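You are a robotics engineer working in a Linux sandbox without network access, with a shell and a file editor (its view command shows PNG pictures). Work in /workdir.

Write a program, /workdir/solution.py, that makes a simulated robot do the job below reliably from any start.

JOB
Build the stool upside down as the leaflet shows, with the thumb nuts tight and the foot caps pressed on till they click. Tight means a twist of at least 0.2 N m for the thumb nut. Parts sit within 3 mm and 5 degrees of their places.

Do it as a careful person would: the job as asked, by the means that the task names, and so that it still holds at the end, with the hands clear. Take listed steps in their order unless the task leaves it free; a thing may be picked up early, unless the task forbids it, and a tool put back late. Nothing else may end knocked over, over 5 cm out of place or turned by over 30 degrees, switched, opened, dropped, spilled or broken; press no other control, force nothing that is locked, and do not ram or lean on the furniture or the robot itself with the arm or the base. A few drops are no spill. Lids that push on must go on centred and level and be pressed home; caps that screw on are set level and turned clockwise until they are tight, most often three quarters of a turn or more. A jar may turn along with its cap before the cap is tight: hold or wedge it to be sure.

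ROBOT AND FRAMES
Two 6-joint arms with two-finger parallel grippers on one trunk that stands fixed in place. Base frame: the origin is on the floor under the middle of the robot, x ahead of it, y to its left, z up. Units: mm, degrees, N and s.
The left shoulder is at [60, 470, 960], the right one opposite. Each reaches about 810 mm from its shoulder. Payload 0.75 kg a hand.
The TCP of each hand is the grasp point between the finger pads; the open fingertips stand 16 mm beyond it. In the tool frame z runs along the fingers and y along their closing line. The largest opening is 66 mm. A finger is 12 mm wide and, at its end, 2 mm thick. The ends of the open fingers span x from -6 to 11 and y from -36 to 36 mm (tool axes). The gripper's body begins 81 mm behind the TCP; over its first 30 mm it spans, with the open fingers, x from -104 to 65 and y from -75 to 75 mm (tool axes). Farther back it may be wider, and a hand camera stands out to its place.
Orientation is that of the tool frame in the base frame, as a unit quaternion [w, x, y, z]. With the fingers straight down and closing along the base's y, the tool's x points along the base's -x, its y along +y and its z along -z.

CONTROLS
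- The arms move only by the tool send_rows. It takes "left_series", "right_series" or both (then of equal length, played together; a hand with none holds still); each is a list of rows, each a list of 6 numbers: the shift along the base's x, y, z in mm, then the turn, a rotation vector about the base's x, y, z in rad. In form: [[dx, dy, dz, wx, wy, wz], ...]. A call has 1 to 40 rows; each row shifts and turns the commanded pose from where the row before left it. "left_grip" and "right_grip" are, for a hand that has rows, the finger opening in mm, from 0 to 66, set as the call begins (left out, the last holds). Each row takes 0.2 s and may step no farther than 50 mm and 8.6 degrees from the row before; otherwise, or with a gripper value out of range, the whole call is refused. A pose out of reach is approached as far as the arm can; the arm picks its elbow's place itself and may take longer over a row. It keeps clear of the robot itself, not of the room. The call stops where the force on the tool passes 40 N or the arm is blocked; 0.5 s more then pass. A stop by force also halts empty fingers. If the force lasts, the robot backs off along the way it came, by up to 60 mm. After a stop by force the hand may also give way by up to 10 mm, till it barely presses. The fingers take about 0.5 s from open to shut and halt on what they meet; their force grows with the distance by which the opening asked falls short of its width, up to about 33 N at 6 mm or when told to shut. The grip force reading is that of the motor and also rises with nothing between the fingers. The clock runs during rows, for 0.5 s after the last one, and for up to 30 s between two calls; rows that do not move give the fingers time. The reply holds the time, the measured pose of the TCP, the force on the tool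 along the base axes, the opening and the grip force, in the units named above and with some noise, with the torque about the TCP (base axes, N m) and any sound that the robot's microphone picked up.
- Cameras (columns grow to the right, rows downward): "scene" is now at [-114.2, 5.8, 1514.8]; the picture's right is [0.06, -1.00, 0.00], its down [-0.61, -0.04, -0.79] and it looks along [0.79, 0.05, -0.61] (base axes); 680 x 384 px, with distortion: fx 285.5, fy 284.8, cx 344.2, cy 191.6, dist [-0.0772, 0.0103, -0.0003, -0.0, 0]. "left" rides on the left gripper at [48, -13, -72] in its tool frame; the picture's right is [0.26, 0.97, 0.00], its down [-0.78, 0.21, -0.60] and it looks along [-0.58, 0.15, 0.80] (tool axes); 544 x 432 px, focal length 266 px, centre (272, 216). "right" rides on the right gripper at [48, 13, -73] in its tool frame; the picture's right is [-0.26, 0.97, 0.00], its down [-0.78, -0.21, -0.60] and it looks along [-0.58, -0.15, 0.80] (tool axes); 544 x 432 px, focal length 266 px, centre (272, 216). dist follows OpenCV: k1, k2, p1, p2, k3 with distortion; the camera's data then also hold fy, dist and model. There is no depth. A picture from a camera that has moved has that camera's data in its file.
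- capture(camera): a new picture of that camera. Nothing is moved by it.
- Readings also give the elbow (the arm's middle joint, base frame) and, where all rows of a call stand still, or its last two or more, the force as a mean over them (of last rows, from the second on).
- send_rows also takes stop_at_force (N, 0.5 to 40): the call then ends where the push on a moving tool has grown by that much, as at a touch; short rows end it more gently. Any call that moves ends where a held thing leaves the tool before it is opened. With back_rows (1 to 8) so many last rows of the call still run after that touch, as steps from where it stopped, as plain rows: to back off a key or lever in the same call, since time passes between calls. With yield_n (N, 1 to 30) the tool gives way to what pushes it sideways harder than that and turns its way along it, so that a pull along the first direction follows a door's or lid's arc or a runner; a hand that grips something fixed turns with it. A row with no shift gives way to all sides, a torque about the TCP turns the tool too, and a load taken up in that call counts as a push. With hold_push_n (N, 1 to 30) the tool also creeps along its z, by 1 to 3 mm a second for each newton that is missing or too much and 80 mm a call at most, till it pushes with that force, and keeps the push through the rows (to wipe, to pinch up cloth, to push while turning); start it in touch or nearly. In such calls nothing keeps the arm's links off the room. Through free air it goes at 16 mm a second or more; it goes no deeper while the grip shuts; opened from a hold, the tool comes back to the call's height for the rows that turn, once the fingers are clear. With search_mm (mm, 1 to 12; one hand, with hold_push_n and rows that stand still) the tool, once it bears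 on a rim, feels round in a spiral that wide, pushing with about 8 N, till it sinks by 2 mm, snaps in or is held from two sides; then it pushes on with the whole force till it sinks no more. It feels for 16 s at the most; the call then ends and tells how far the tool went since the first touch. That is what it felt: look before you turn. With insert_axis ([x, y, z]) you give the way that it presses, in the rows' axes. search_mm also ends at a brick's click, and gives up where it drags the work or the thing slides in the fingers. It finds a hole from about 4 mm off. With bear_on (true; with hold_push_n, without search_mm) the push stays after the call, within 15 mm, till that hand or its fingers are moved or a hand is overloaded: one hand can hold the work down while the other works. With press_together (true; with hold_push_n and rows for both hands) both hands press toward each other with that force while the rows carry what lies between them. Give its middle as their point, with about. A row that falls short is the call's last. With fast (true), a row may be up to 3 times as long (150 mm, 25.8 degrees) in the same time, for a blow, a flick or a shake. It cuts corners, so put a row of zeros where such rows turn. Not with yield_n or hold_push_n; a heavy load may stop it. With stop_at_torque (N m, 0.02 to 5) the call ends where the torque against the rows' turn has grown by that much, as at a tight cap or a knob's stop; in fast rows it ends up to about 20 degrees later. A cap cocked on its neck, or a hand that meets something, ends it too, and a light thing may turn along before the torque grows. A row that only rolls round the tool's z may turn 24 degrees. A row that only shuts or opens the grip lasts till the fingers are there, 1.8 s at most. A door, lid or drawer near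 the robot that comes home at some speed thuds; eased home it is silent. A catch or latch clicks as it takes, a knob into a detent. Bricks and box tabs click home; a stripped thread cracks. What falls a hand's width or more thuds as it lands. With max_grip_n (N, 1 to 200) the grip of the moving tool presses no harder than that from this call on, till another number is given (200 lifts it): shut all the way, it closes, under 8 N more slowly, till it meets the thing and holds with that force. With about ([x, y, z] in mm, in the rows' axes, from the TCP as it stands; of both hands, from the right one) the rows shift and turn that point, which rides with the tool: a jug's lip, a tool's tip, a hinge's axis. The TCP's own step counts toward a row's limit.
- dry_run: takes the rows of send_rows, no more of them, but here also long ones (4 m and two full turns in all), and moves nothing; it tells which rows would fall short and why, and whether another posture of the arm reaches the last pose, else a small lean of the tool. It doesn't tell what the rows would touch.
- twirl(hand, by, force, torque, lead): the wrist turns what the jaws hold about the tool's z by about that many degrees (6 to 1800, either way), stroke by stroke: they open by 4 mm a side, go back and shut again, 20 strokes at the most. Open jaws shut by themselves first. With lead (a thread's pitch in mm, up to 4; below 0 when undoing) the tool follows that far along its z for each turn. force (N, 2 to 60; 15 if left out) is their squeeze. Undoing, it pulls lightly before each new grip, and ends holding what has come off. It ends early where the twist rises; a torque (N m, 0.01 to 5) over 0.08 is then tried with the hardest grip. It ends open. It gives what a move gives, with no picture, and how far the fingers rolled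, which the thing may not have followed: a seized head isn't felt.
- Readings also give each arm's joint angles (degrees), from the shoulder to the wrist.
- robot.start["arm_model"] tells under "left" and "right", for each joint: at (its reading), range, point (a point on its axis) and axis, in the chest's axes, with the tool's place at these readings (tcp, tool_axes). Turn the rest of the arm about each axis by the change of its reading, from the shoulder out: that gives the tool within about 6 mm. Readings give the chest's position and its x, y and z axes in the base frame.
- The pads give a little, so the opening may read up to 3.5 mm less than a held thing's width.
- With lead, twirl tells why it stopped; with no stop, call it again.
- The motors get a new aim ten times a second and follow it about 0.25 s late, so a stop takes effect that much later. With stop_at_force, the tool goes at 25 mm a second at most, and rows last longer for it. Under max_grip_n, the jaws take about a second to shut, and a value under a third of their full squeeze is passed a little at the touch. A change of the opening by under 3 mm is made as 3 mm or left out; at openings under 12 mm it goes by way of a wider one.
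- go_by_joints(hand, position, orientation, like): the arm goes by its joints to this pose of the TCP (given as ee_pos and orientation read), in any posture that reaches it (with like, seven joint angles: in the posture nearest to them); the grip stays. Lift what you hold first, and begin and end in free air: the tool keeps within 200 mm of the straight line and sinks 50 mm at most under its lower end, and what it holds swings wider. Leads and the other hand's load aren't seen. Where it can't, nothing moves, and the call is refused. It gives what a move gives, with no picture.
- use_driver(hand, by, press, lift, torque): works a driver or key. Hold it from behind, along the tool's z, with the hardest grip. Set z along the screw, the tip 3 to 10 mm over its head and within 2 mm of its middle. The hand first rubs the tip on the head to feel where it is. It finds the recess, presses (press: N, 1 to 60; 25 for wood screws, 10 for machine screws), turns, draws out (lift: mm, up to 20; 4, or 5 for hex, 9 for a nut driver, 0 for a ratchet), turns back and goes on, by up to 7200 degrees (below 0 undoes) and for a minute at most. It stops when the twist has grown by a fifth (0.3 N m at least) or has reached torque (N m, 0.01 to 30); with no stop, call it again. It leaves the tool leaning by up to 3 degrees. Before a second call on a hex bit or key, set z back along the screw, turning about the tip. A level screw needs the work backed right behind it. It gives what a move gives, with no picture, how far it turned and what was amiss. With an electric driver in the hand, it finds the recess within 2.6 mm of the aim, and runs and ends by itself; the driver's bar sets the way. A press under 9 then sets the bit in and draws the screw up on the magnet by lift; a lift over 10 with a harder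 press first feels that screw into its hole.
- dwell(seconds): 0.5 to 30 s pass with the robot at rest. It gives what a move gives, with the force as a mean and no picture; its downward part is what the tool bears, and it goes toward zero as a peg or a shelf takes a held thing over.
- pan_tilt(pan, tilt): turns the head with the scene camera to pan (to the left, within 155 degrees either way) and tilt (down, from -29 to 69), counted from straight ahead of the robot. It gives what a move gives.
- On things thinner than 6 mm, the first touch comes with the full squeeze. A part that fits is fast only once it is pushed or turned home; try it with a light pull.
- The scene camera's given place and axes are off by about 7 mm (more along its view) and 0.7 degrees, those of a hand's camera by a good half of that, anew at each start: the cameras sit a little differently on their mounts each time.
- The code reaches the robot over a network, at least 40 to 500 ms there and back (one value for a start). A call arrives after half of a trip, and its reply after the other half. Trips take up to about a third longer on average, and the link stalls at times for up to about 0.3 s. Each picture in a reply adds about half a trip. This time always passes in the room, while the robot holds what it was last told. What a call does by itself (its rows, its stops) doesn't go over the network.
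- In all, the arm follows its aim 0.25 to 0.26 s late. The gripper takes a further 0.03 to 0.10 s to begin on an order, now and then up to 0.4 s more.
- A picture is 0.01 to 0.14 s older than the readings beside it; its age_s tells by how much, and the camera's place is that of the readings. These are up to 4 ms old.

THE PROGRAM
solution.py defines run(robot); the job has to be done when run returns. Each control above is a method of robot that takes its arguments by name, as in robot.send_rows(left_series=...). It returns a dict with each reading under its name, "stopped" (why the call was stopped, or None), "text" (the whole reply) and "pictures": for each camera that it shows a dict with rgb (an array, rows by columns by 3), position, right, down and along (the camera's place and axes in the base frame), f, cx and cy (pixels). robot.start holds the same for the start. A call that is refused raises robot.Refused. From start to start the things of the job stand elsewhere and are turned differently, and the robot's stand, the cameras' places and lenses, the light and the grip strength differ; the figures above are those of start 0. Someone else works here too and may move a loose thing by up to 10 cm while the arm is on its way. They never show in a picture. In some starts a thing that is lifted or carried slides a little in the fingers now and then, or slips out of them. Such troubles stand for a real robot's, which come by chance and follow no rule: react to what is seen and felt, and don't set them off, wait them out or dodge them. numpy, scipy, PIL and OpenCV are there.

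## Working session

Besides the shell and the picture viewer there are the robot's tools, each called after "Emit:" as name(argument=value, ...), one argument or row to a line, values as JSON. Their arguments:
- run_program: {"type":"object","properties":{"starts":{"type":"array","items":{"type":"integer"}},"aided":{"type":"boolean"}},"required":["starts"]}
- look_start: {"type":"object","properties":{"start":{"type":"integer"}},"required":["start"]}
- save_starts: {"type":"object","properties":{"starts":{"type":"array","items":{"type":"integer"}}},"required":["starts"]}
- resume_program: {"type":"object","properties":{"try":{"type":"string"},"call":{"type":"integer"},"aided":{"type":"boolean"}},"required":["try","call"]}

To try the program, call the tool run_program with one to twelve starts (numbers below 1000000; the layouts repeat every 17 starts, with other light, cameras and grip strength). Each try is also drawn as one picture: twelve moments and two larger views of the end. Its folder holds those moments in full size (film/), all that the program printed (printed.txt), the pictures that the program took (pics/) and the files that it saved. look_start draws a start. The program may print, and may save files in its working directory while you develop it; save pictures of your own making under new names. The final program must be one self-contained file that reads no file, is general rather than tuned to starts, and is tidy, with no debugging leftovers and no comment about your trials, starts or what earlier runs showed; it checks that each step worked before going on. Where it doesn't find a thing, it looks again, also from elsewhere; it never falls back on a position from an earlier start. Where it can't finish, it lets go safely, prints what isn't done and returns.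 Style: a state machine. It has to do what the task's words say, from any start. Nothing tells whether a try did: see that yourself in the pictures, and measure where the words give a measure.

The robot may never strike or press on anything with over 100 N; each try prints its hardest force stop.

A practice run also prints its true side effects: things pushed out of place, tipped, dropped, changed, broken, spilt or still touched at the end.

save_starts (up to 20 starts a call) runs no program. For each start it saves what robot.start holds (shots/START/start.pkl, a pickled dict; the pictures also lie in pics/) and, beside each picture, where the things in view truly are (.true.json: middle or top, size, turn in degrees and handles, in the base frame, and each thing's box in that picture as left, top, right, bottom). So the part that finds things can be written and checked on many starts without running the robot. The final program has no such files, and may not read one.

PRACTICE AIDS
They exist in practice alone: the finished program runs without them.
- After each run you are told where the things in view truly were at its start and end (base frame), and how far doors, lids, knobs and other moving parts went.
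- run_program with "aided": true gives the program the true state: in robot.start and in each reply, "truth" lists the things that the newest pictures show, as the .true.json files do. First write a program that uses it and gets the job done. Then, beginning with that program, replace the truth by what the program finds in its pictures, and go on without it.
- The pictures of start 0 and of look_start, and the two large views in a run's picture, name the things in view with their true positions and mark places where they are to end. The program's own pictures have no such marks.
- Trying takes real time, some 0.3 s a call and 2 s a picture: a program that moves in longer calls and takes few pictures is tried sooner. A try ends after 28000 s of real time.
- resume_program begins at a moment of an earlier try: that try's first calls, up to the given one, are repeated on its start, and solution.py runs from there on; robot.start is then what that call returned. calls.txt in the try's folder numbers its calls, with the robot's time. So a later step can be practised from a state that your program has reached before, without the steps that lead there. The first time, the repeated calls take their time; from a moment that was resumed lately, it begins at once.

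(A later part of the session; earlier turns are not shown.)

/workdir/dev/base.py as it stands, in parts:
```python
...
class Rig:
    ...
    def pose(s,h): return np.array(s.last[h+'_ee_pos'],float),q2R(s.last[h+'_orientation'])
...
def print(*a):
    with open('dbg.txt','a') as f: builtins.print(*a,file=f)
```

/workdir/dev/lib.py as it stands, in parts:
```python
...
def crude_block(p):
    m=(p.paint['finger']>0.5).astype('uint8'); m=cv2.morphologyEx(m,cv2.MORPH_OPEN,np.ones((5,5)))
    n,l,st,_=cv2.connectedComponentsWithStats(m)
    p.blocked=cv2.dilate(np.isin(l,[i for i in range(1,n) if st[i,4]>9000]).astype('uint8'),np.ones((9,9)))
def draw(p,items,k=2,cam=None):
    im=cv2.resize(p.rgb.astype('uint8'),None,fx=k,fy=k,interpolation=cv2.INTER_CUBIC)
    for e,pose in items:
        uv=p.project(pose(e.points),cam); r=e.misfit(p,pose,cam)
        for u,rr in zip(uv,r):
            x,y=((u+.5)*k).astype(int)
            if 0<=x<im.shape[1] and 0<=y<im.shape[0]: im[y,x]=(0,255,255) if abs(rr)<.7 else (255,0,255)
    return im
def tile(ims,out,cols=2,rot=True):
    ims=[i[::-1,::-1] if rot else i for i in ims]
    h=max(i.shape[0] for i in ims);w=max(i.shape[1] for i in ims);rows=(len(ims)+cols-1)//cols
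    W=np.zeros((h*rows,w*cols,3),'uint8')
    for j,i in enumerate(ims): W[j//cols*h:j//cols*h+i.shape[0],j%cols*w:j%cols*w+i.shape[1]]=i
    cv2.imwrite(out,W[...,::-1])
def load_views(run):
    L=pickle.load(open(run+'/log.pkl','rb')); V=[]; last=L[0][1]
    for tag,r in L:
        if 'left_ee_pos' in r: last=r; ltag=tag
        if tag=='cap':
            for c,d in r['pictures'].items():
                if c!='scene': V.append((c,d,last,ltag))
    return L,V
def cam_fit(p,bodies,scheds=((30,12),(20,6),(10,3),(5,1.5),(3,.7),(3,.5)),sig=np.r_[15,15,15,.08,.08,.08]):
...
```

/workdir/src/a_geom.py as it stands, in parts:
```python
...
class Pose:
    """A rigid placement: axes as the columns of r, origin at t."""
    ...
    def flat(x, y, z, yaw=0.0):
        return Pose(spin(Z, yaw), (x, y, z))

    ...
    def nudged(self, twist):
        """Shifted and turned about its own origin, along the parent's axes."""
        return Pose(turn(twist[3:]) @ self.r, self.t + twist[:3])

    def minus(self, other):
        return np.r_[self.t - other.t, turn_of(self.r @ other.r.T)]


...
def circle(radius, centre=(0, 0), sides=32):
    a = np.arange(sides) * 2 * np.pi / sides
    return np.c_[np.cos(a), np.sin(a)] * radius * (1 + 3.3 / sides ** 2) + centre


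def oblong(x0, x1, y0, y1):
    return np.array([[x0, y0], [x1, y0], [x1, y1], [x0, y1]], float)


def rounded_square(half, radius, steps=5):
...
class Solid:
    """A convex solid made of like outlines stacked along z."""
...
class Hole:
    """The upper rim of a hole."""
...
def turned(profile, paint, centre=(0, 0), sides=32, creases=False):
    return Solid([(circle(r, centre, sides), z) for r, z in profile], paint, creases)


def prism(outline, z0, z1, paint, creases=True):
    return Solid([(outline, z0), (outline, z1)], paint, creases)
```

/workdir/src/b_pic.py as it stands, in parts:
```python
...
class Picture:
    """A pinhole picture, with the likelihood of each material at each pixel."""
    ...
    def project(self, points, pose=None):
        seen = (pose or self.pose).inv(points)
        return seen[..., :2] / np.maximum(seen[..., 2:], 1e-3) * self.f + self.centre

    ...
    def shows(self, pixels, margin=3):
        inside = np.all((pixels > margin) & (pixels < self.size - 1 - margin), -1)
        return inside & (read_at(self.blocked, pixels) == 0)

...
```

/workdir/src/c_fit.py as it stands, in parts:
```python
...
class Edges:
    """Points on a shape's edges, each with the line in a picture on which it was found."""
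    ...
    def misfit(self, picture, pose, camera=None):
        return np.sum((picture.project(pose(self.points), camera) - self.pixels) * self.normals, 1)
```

View /workdir/v/a.png

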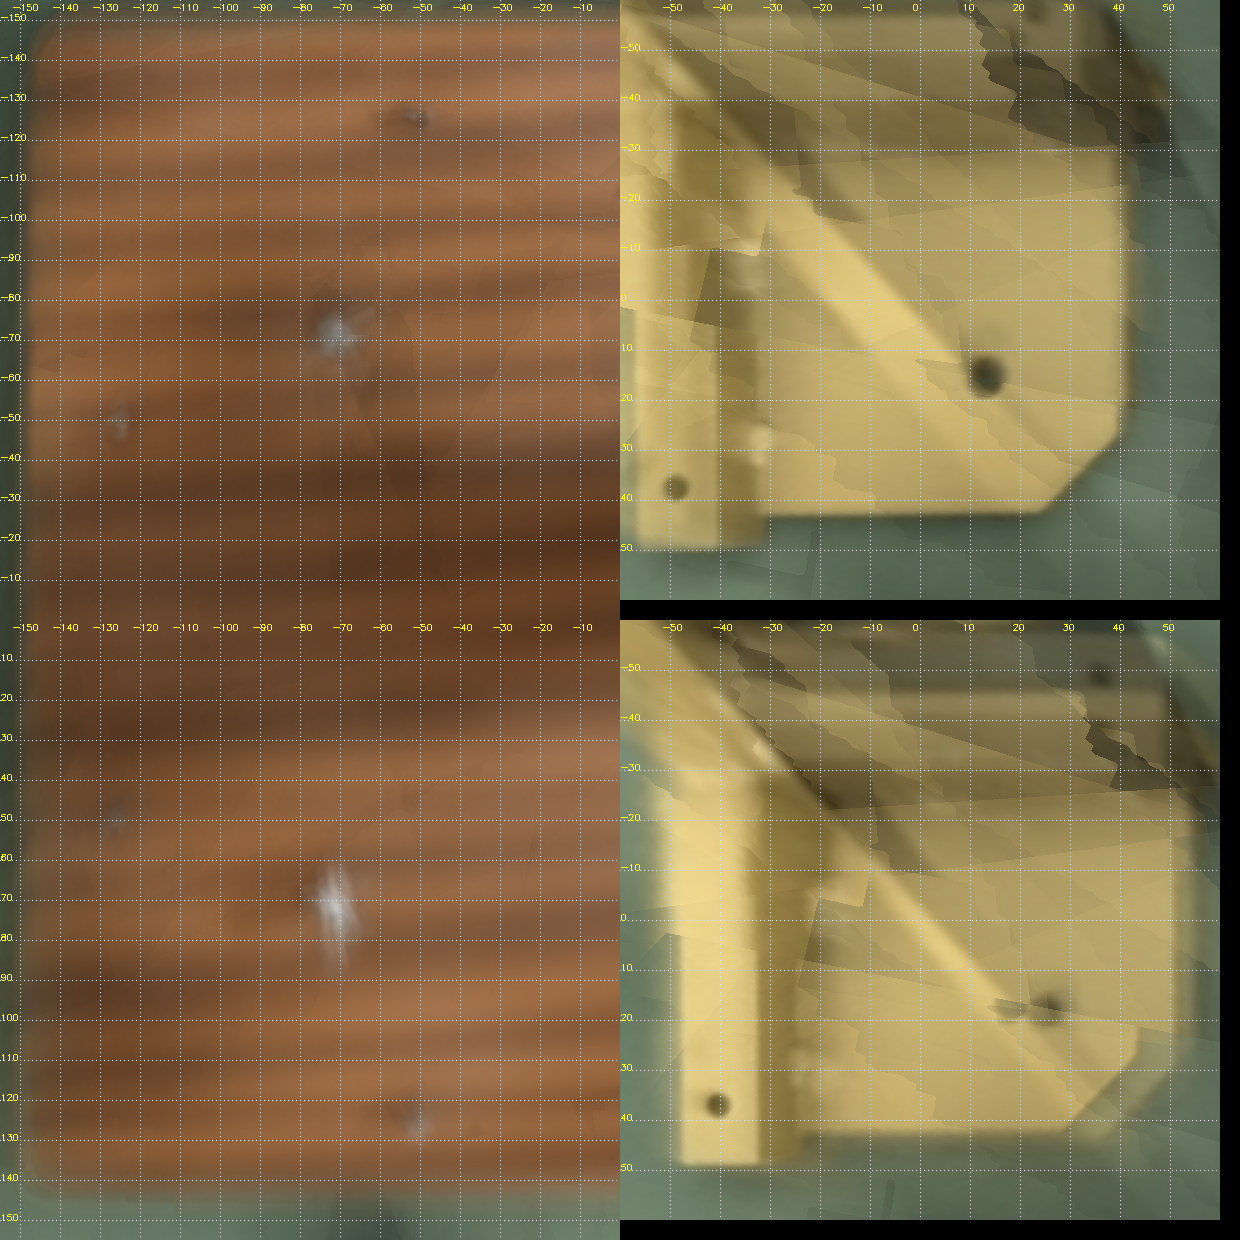

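```bash
cd /workdir; cat > dev/models.py <<'EOF'
D0=dict(seat_half=150,seat_h=22,seat_r=12,seat_bev=1.5,stud_x=71,stud_y=71,stud_r=3,stud_top=42,stud_ch=0.7,pin_a=126,pin_b=50,pin_r=2,pin_top=32,pin_cone=3,pin_tip=0.8,
        tube=16,rail=88,rail_h=16,post=178,plate=82,plate_t=3,plate_cut=14,hole=55,hole_r=3.5,pinh=76,pinh_r=2.5,
        st_l=85,st_w=12,st_t=5,st_hole=71,st_hr=4.5,cap_w=11,cap_h=24,cap_b=1.0,nut_r=13,nut_h=17,nut_boss=7,nut_bh=7,nut_b=1.,nut_hr=3.5,w_r=10,w_t=2,w_hr=3.5,f=266.1)
def seat_model(d):
    h,r,b,H=d['seat_half'],d['seat_r'],d['seat_bev'],d['seat_h']
    m=[Solid([(rounded_square(h-b,r-b),0),(rounded_square(h,r),b),(rounded_square(h,r),H-b),(rounded_square(h-b,r-b),H)],'wood')]
    for sx,sy in itertools.product((1,-1),(1,-1)):
        m.append(turned([(d['stud_r'],H),(d['stud_r'],d['stud_top']-d['stud_ch']),(d['stud_r']-d['stud_ch'],d['stud_top'])],'steel',(sx*d['stud_x'],sy*d['stud_y']),16))
        for a,bb in((d['pin_a'],d['pin_b']),(d['pin_b'],d['pin_a'])):
            m.append(turned([(d['pin_r'],H),(d['pin_r'],d['pin_top']-d['pin_cone']),(d['pin_tip'],d['pin_top'])],'steel',(sx*a,sy*bb),12))
    return m
def leg_model(d):
    t=d['tube']/2;L=d['rail'];P=d['plate'];c=d['plate_cut']
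    return [prism(oblong(-t,t,-t,t),0,d['post'],'gold'),prism(oblong(t,L,-t,t),0,d['rail_h'],'gold'),prism(oblong(-t,t,t,L),0,d['rail_h'],'gold'),
        prism(np.array([[t,t],[P,t],[P,P-c],[P-c,P],[t,P]]),0,d['plate_t'],'gold',False),
        Hole((d['hole'],d['hole'],d['plate_t']),d['hole_r'],'gold'),Hole((d['pinh'],0,d['rail_h']),d['pinh_r'],'gold'),Hole((0,d['pinh'],d['rail_h']),d['pinh_r'],'gold')]
def strap_model(d): return [prism(oblong(-d['st_l'],d['st_l'],-d['st_w'],d['st_w']),0,d['st_t'],'black',False)]+[Hole((s*d['st_hole'],0,d['st_t']),d['st_hr'],'black') for s in(1,-1)]
def cap_model(d):
    w,b=d['cap_w'],d['cap_b']; return [Solid([(oblong(-w,w,-w,w),0),(oblong(-w,w,-w,w),d['cap_h']-b),(oblong(b-w,w-b,b-w,w-b),d['cap_h'])],'black')]
def nut_model(d): return [turned([(d['nut_r'],d['nut_bh']),(d['nut_r'],d['nut_h']-d['nut_b']),(d['nut_r']-d['nut_b'],d['nut_h'])],'black'),turned([(d['nut_boss'],0),(d['nut_boss'],d['nut_bh'])],'black'),Hole((0,0,d['nut_h']),d['nut_hr'],'black')]
def washer_model(d): return [turned([(d['w_r'],0),(d['w_r'],d['w_t'])],'steel'),Hole((0,0,d['w_t']),d['w_hr'],'steel')]
MK=dict(seat=seat_model,leg=leg_model,strap=strap_model,cap=cap_model,nut=nut_model,washer=washer_model)
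def truth_bodies(L):
    th={}
    for _,r in L:
        for t in r.get('truth',[]) or []: th[(t['name'],tuple(t['centre']))]=t
    B=[]
    for t in th.values():
        k={'stool seat':'seat','gold stool leg':'leg','tie strap':'strap','foot cap':'cap','thumb nut':'nut','washer':'washer'}.get(t['name'])
        if k:
            P=Pose.flat(t['centre'][0],t['centre'][1],t['foot_top_z'][0],t['yaw'])
            if k=='leg': P=P*Pose(None,(-40,-40,0))
            B.append([k,P])
    return B
EOF
cat > dev/ba3.py <<'EOF'
exec(open('/workdir/dev/lib.py').read())
import scipy.sparse as sp
L,V=load_views('runs/006_start1'); L2,V2=load_views('runs/003_start1')
V=[v for v in V if v[3] in('rand','dwell')]+V2[2:]
B=truth_bodies(L+L2); D=dict(D0)
P=[]
M={k:f(D) for k,f in MK.items()}
for h,d,r,tag in V:
    p=Picture(d); crude_block(p); p.h=h; p.r=r
    if P and any(q.h==h for q in P):
        q=[q for q in P if q.h==h]; dd=np.median([x.pose.minus(x.given) for x in q],0); p.pose=p.pose.nudged(dd)
    E=cam_fit(p,[(M[k],ps) for k,ps in B if k in('seat','leg','strap','nut','cap')])
    n=sum((abs(e.misfit(p,ps))<1).sum() for e,ps in E); ex=sum(e.expected for e,_ in E)
    if n/ex>.3: P.append(p)
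    else: print('drop',h,tag,n,ex)
names=[k for k in D if k not in('seat_half','f')]
for it,(reach,sc) in enumerate([(4,1),(3,.6),(2.5,.4),(2,.3),(2,.3)]):
    M={k:f(D) for k,f in MK.items()}
    obs=[]
    for i,p in enumerate(P):
        for j,(k,ps) in enumerate(B):
            if not np.any(p.shows(p.project(ps(M[k][0].corners)),-200)): continue
            e=Edges(p,M[k],ps,reach,[(M[k2],p2) for k2,p2 in B if p2 is not ps and k2 in('seat','leg')])
            if len(e.points)>5 and (k in('seat','leg') or np.linalg.norm(ps.t-p.pose.t)<300): obs.append((i,j,e))
    def pts(m,e):
        out=np.zeros_like(e.points)
        for a in np.unique(e.part):
            s=e.part==a; A=m[a].starts[e.edge[s]];Bb=m[a].ends[e.edge[s]]; out[s]=A+(Bb-A)*e.along[s,None]
        return out
    nP,nB=len(P),len(B); N=6*nP+3*nB+len(names)+1
    for gn in range(3):
        M={k:f(D) for k,f in MK.items()}
        Md={n:{k:f({**D,n:D[n]+.01}) for k,f in MK.items()} for n in names}
        H=np.zeros((N,N));g=np.zeros(N);allr=[]
        for i,j,e in obs:
            p=P[i];k,ps=B[j]; e.points=pts(M[k],e); base=e.points; r=e.misfit(p,ps); Jm=np.zeros((len(r),N))
            for a in range(6):
                x=np.zeros(6);x[a]=1e-2 if a<3 else 1e-4; Jm[:,6*i+a]=(e.misfit(p,ps,p.pose.nudged(x))-r)/x[a]
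            if k!='seat':
              for c,a in enumerate((0,1,5)):
                x=np.zeros(6);x[a]=1e-2 if a<3 else 1e-4; Jm[:,6*nP+3*j+c]=(e.misfit(p,ps.nudged(x))-r)/x[a]
            for c,n in enumerate(names):
                e.points=pts(Md[n][k],e); Jm[:,6*nP+3*nB+c]=(e.misfit(p,ps)-r)/.01
            e.points=base; p.f+=.01; Jm[:,-1]=(e.misfit(p,ps)-r)/.01*FREEF if (FREEF:=int(sys.argv[1])) else 0; p.f-=.01
            w=e.weight/(1+(r/sc)**2)/sc**2; H+=Jm.T@(Jm*w[:,None]); g+=Jm.T@(w*r); allr.append(r)
        H+=np.diag(np.r_[np.tile([.01,.01,.01,100,100,100],nP),np.tile([.1,.1,300],nB),np.ones(len(names))*2,1])
        x=-np.linalg.solve(H,g)
        for i,p in enumerate(P): p.pose=p.pose.nudged(x[6*i:6*i+6]); p.f+=x[-1]
        for j,b in enumerate(B): y=x[6*nP+3*j:][:3]; b[1]=b[1].nudged(np.array([y[0],y[1],0,0,0,y[2]]))
        for c,n in enumerate(names): D[n]+=x[6*nP+3*nB+c]
    allr=np.concatenate(allr); print(it,len(allr),np.median(abs(allr)),P[0].f)
sd=np.sqrt(np.diag(np.linalg.inv(H)))[6*nP+3*nB:]
print({n:(round(float(D[n]),2),round(float(s),2)) for n,s in zip(names,sd)})
pickle.dump([(p.h,p.r,p.given.r,p.given.t,p.pose.r,p.pose.t) for p in P],open('dev/ba3.pkl','wb'))
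pickle.dump([(k,ps.r,ps.t) for k,ps in B],open('dev/ba3b.pkl','wb'))
tile([draw(P[i],[(e,B[j][1]) for a,j,e in obs if a==i],2)[150:750,200:900] for i in(-8,-6,-5,-4)],'v/a.png')
EOF
time python3 dev/ba3.py 1
```

```text
0 24034 0.31360799789246474 266.1108449242117
1 23703 0.3054320283906091 266.09004356115963
2 23502 0.29379464457329874 266.03086023398316
3 23303 0.2771599857306059 266.03983052425195
4 23273 0.2741073878873695 266.0401012822274
{'seat_h': (21.02, 0.05), 'seat_r': (11.97, 0.08), 'seat_bev': (1.92, 0.05), 'stud_x': (70.2, 0.01), 'stud_y': (70.0, 0.02), 'stud_r': (2.7, 0.01), 'stud_top': (41.44, 0.25), 'stud_ch': (1.48, 0.26), 'pin_a': (125.27, 0.03), 'pin_b': (49.0, 0.02), 'pin_r': (0.97, 0.02), 'pin_top': (29.75, 0.18), 'pin_cone': (0.13, 0.23), 'pin_tip': (1.06, 0.11), 'tube': (15.38, 0.01), 'rail': (88.24, 0.04), 'rail_h': (14.53, 0.03), 'post': (176.35, 0.07), 'plate': (81.96, 0.04), 'plate_t': (2.34, 0.05), 'plate_cut': (15.96, 0.07), 'hole': (55.31, 0.04), 'hole_r': (3.35, 0.03), 'pinh': (76.1, 0.05), 'pinh_r': (2.23, 0.03), 'st_l': (86.06, 0.22), 'st_w': (11.99, 0.05), 'st_t': (1.82, 0.41), 'st_hole': (70.88, 0.19), 'st_hr': (4.37, 0.06), 'cap_w': (11.12, 0.09), 'cap_h': (23.6, 0.62), 'cap_b': (1.4, 0.62), 'nut_r': (12.45, 0.07), 'nut_h': (15.46, 0.14), 'nut_boss': (2.46, 0.46), 'nut_bh': (5.94, 0.2), 'nut_b': (0.19, 0.2), 'nut_hr': (3.33, 0.05), 'w_r': (9.63, 0.03), 'w_t': (1.46, 0.08), 'w_hr': (3.54, 0.03)}
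real	0m50.409s
user	1m5.048s
sys	0m0.970s
```

View /workdir/v/a.png

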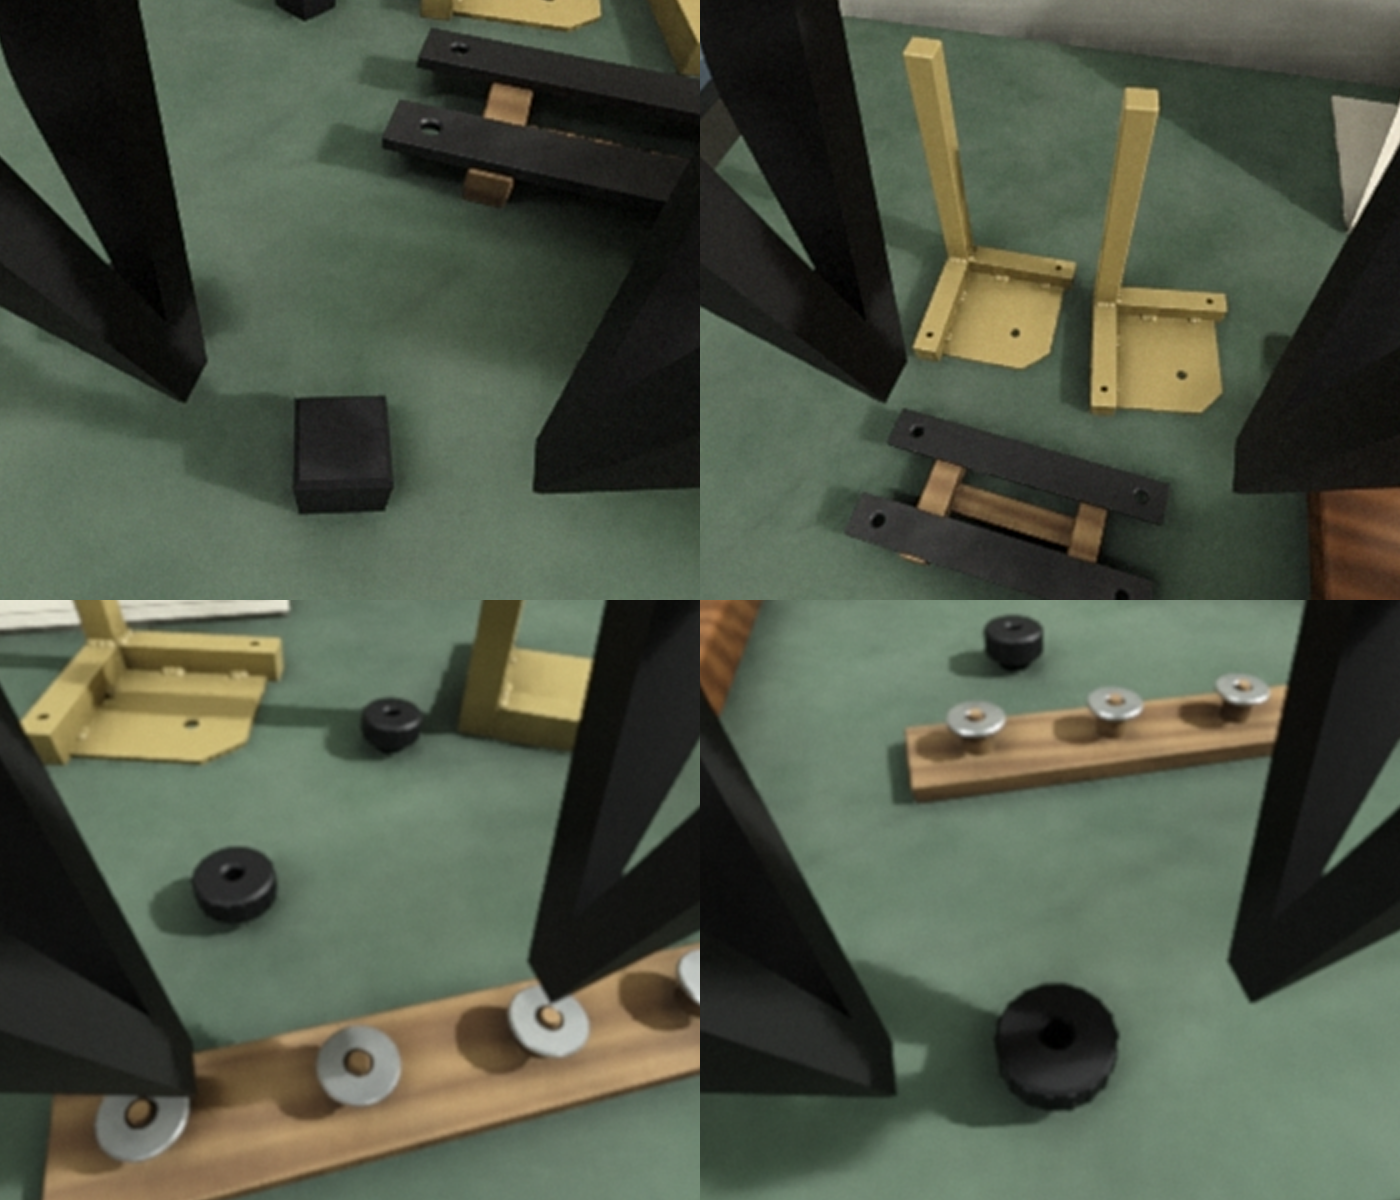

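```bash
cd /workdir; cat >> dev/lib.py <<'EOF'
def zoom(p,items,centre,half=(45,35),k=8,found=True):
    x0,y0=(np.array(centre)-half).astype(int); w,h=2*half[0],2*half[1]
    A=np.array([[1/k,0,x0+.5/k-.5],[0,1/k,y0+.5/k-.5]])
    im=cv2.warpAffine(p.rgb,A,(w*k,h*k),flags=cv2.INTER_CUBIC|cv2.WARP_INVERSE_MAP); im=np.clip(255*(np.clip(im,0,255)/255)**.8,0,255).astype('uint8')
    T=lambda u:tuple(int(round(a)) for a in (u-(x0,y0)+.5)*k-.5)
    for e,pose in items:
        for u,m in zip(p.project(pose(e.points)),e.pixels):
            if abs(u-centre).max()<400:
                if found: cv2.circle(im,T(m),1,(255,0,255),-1)
                cv2.circle(im,T(u),1,(0,255,255),-1)
    return im
EOF
cat > dev/ba4.py <<'EOF'
exec(open('/workdir/dev/lib.py').read())
L,V=load_views('runs/006_start1'); L2,V2=load_views('runs/003_start1')
V=[v for v in V if v[3] in('rand','dwell')]+V2[2:]
S=pickle.load(open('dev/ba3.pkl','rb')); B=[(k,Pose(r,t)) for k,r,t in pickle.load(open('dev/ba3b.pkl','rb'))]
D=dict(D0); D.update(stud_x=70,stud_y=70,pin_a=125,pin_b=49,plate_cut=16)
M={k:f(D) for k,f in MK.items()}
def go(i,pt):
    p=Picture(V[i][1]); crude_block(p); p.pose=Pose(S[i][4],S[i][5])
    E=cam_fit(p,[(M[k],ps) for k,ps in B],((3,.7),(2.5,.4)))
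    return zoom(p,E,np.array((544,432))-pt,(58,40),6)
tile([go(-11,(345,230)),go(-11,(160,360)),go(-7,(280,215)),go(-7,(330,235))],'v/a.png')
EOF
python3 dev/ba4.py
```

```text
(no output)
```

View /workdir/v/a.png

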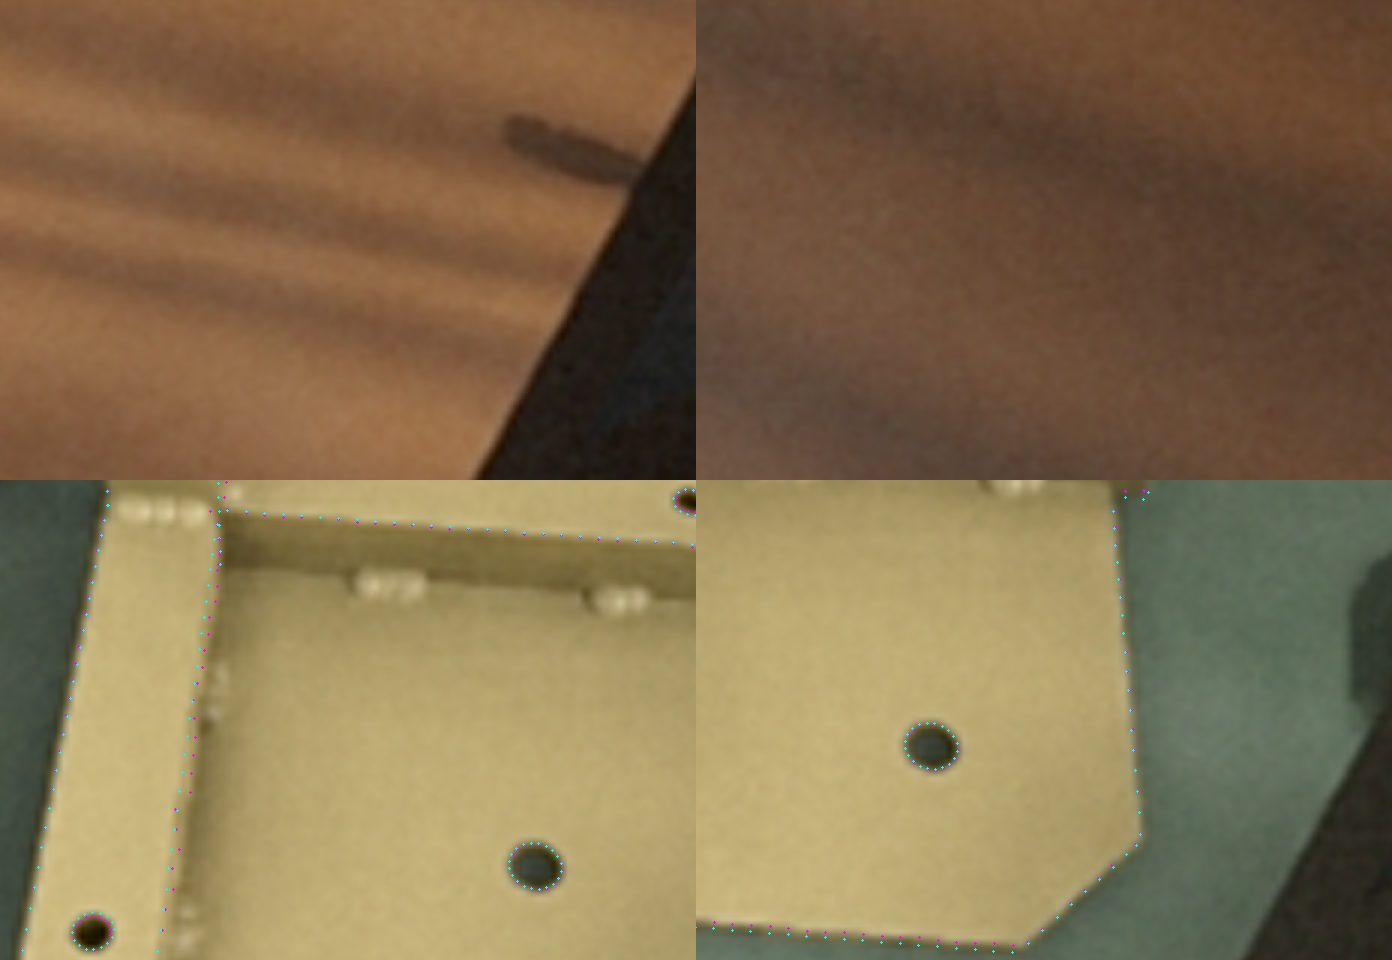

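```bash
cd /workdir && ls -la . dev src runs && wc -l src/*.py dev/*.py
```

```text
.:
total 44
drwxr-xr-x  9 agent agent 4096 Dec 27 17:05 .
drwxr-xr-x 22 root  root  4096 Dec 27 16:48 ..
drwxr-xr-x  2 agent agent 4096 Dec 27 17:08 dev
drwxr-xr-x  2 agent agent 4096 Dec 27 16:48 pics
drwxr-xr-x 22 agent agent 4096 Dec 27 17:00 runs
drwxr-xr-x 19 agent agent 4096 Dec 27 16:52 shots
-rw-r--r--  1 agent agent 3945 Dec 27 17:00 solution.py
drwxr-xr-x  2 agent agent 4096 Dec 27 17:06 src
drwxr-xr-x  3 agent agent 4096 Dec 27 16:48 start0
drwxr-xr-x  2 agent agent 4096 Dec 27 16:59 v

dev:
total 324
drwxr-xr-x 2 agent agent   4096 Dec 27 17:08 .
drwxr-xr-x 9 agent agent   4096 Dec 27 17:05 ..
-rw-r--r-- 1 agent agent    813 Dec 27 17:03 an1.py
-rw-r--r-- 1 agent agent    570 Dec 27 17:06 ba1.py
-rw-r--r-- 1 agent agent   1148 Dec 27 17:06 ba2.py
-rw-r--r-- 1 agent agent 259758 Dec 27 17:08 ba3.pkl
-rw-r--r-- 1 agent agent   3375 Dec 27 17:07 ba3.py
-rw-r--r-- 1 agent agent   3068 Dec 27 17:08 ba3b.pkl
-rw-r--r-- 1 agent agent    667 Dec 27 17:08 ba4.py
-rw-r--r-- 1 agent agent   1876 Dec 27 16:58 base.py
-rw-r--r-- 1 agent agent   1392 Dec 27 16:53 e1.py
-rw-r--r-- 1 agent agent    329 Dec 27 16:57 e2.py
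-rw-r--r-- 1 agent agent   2069 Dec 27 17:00 e3.py
-rw-r--r-- 1 agent agent   1218 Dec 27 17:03 kin.py
-rw-r--r-- 1 agent agent   2958 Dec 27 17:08 lib.py
-rw-r--r-- 1 agent agent   2913 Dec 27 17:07 models.py
-rw-r--r-- 1 agent agent    934 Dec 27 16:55 mont.py
-rw-r--r-- 1 agent agent   1257 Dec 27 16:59 topview.py

runs:
total 88
drwxr-xr-x 22 agent agent 4096 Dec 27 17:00 .
drwxr-xr-x  9 agent agent 4096 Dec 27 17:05 ..
drwxr-xr-x  3 agent agent 4096 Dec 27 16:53 002_start1
drwxr-xr-x  4 agent agent 4096 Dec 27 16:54 003_start1
drwxr-xr-x  4 agent agent 4096 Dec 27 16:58 004_start0
drwxr-xr-x  4 agent agent 4096 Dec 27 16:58 004_start1
drwxr-xr-x  4 agent agent 4096 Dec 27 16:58 004_start2
drwxr-xr-x  4 agent agent 4096 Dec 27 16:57 004_start3
drwxr-xr-x  4 agent agent 4096 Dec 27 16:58 004_start4
drwxr-xr-x  4 agent agent 4096 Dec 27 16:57 004_start5
drwxr-xr-x  4 agent agent 4096 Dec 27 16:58 004_start6
drwxr-xr-x  4 agent agent 4096 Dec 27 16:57 004_start7
drwxr-xr-x  4 agent agent 4096 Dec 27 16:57 004_start8
drwxr-xr-x  4 agent agent 4096 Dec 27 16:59 005_start10
drwxr-xr-x  4 agent agent 4096 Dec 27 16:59 005_start11
drwxr-xr-x  4 agent agent 4096 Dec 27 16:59 005_start12
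drwxr-xr-x  4 agent agent 4096 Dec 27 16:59 005_start13
drwxr-xr-x  4 agent agent 4096 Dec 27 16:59 005_start14
drwxr-xr-x  4 agent agent 4096 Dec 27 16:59 005_start15
drwxr-xr-x  4 agent agent 4096 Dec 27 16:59 005_start16
drwxr-xr-x  4 agent agent 4096 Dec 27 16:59 005_start9
drwxr-xr-x  4 agent agent 4096 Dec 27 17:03 006_start1

src:
total 28
drwxr-xr-x 2 agent agent 4096 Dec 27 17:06 .
drwxr-xr-x 9 agent agent 4096 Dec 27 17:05 ..
-rw-r--r-- 1 agent agent 5691 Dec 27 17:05 a_geom.py
-rw-r--r-- 1 agent agent 5150 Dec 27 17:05 b_pic.py
-rw-r--r-- 1 agent agent 2925 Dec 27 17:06 c_fit.py
  169 src/a_geom.py
   95 src/b_pic.py
   55 src/c_fit.py
   15 dev/an1.py
   14 dev/ba1.py
   18 dev/ba2.py
   56 dev/ba3.py
   11 dev/ba4.py
   35 dev/base.py
   27 dev/e1.py
    9 dev/e2.py
   45 dev/e3.py
   26 dev/kin.py
   52 dev/lib.py
   34 dev/models.py
   19 dev/mont.py
   23 dev/topview.py
  703 total
```

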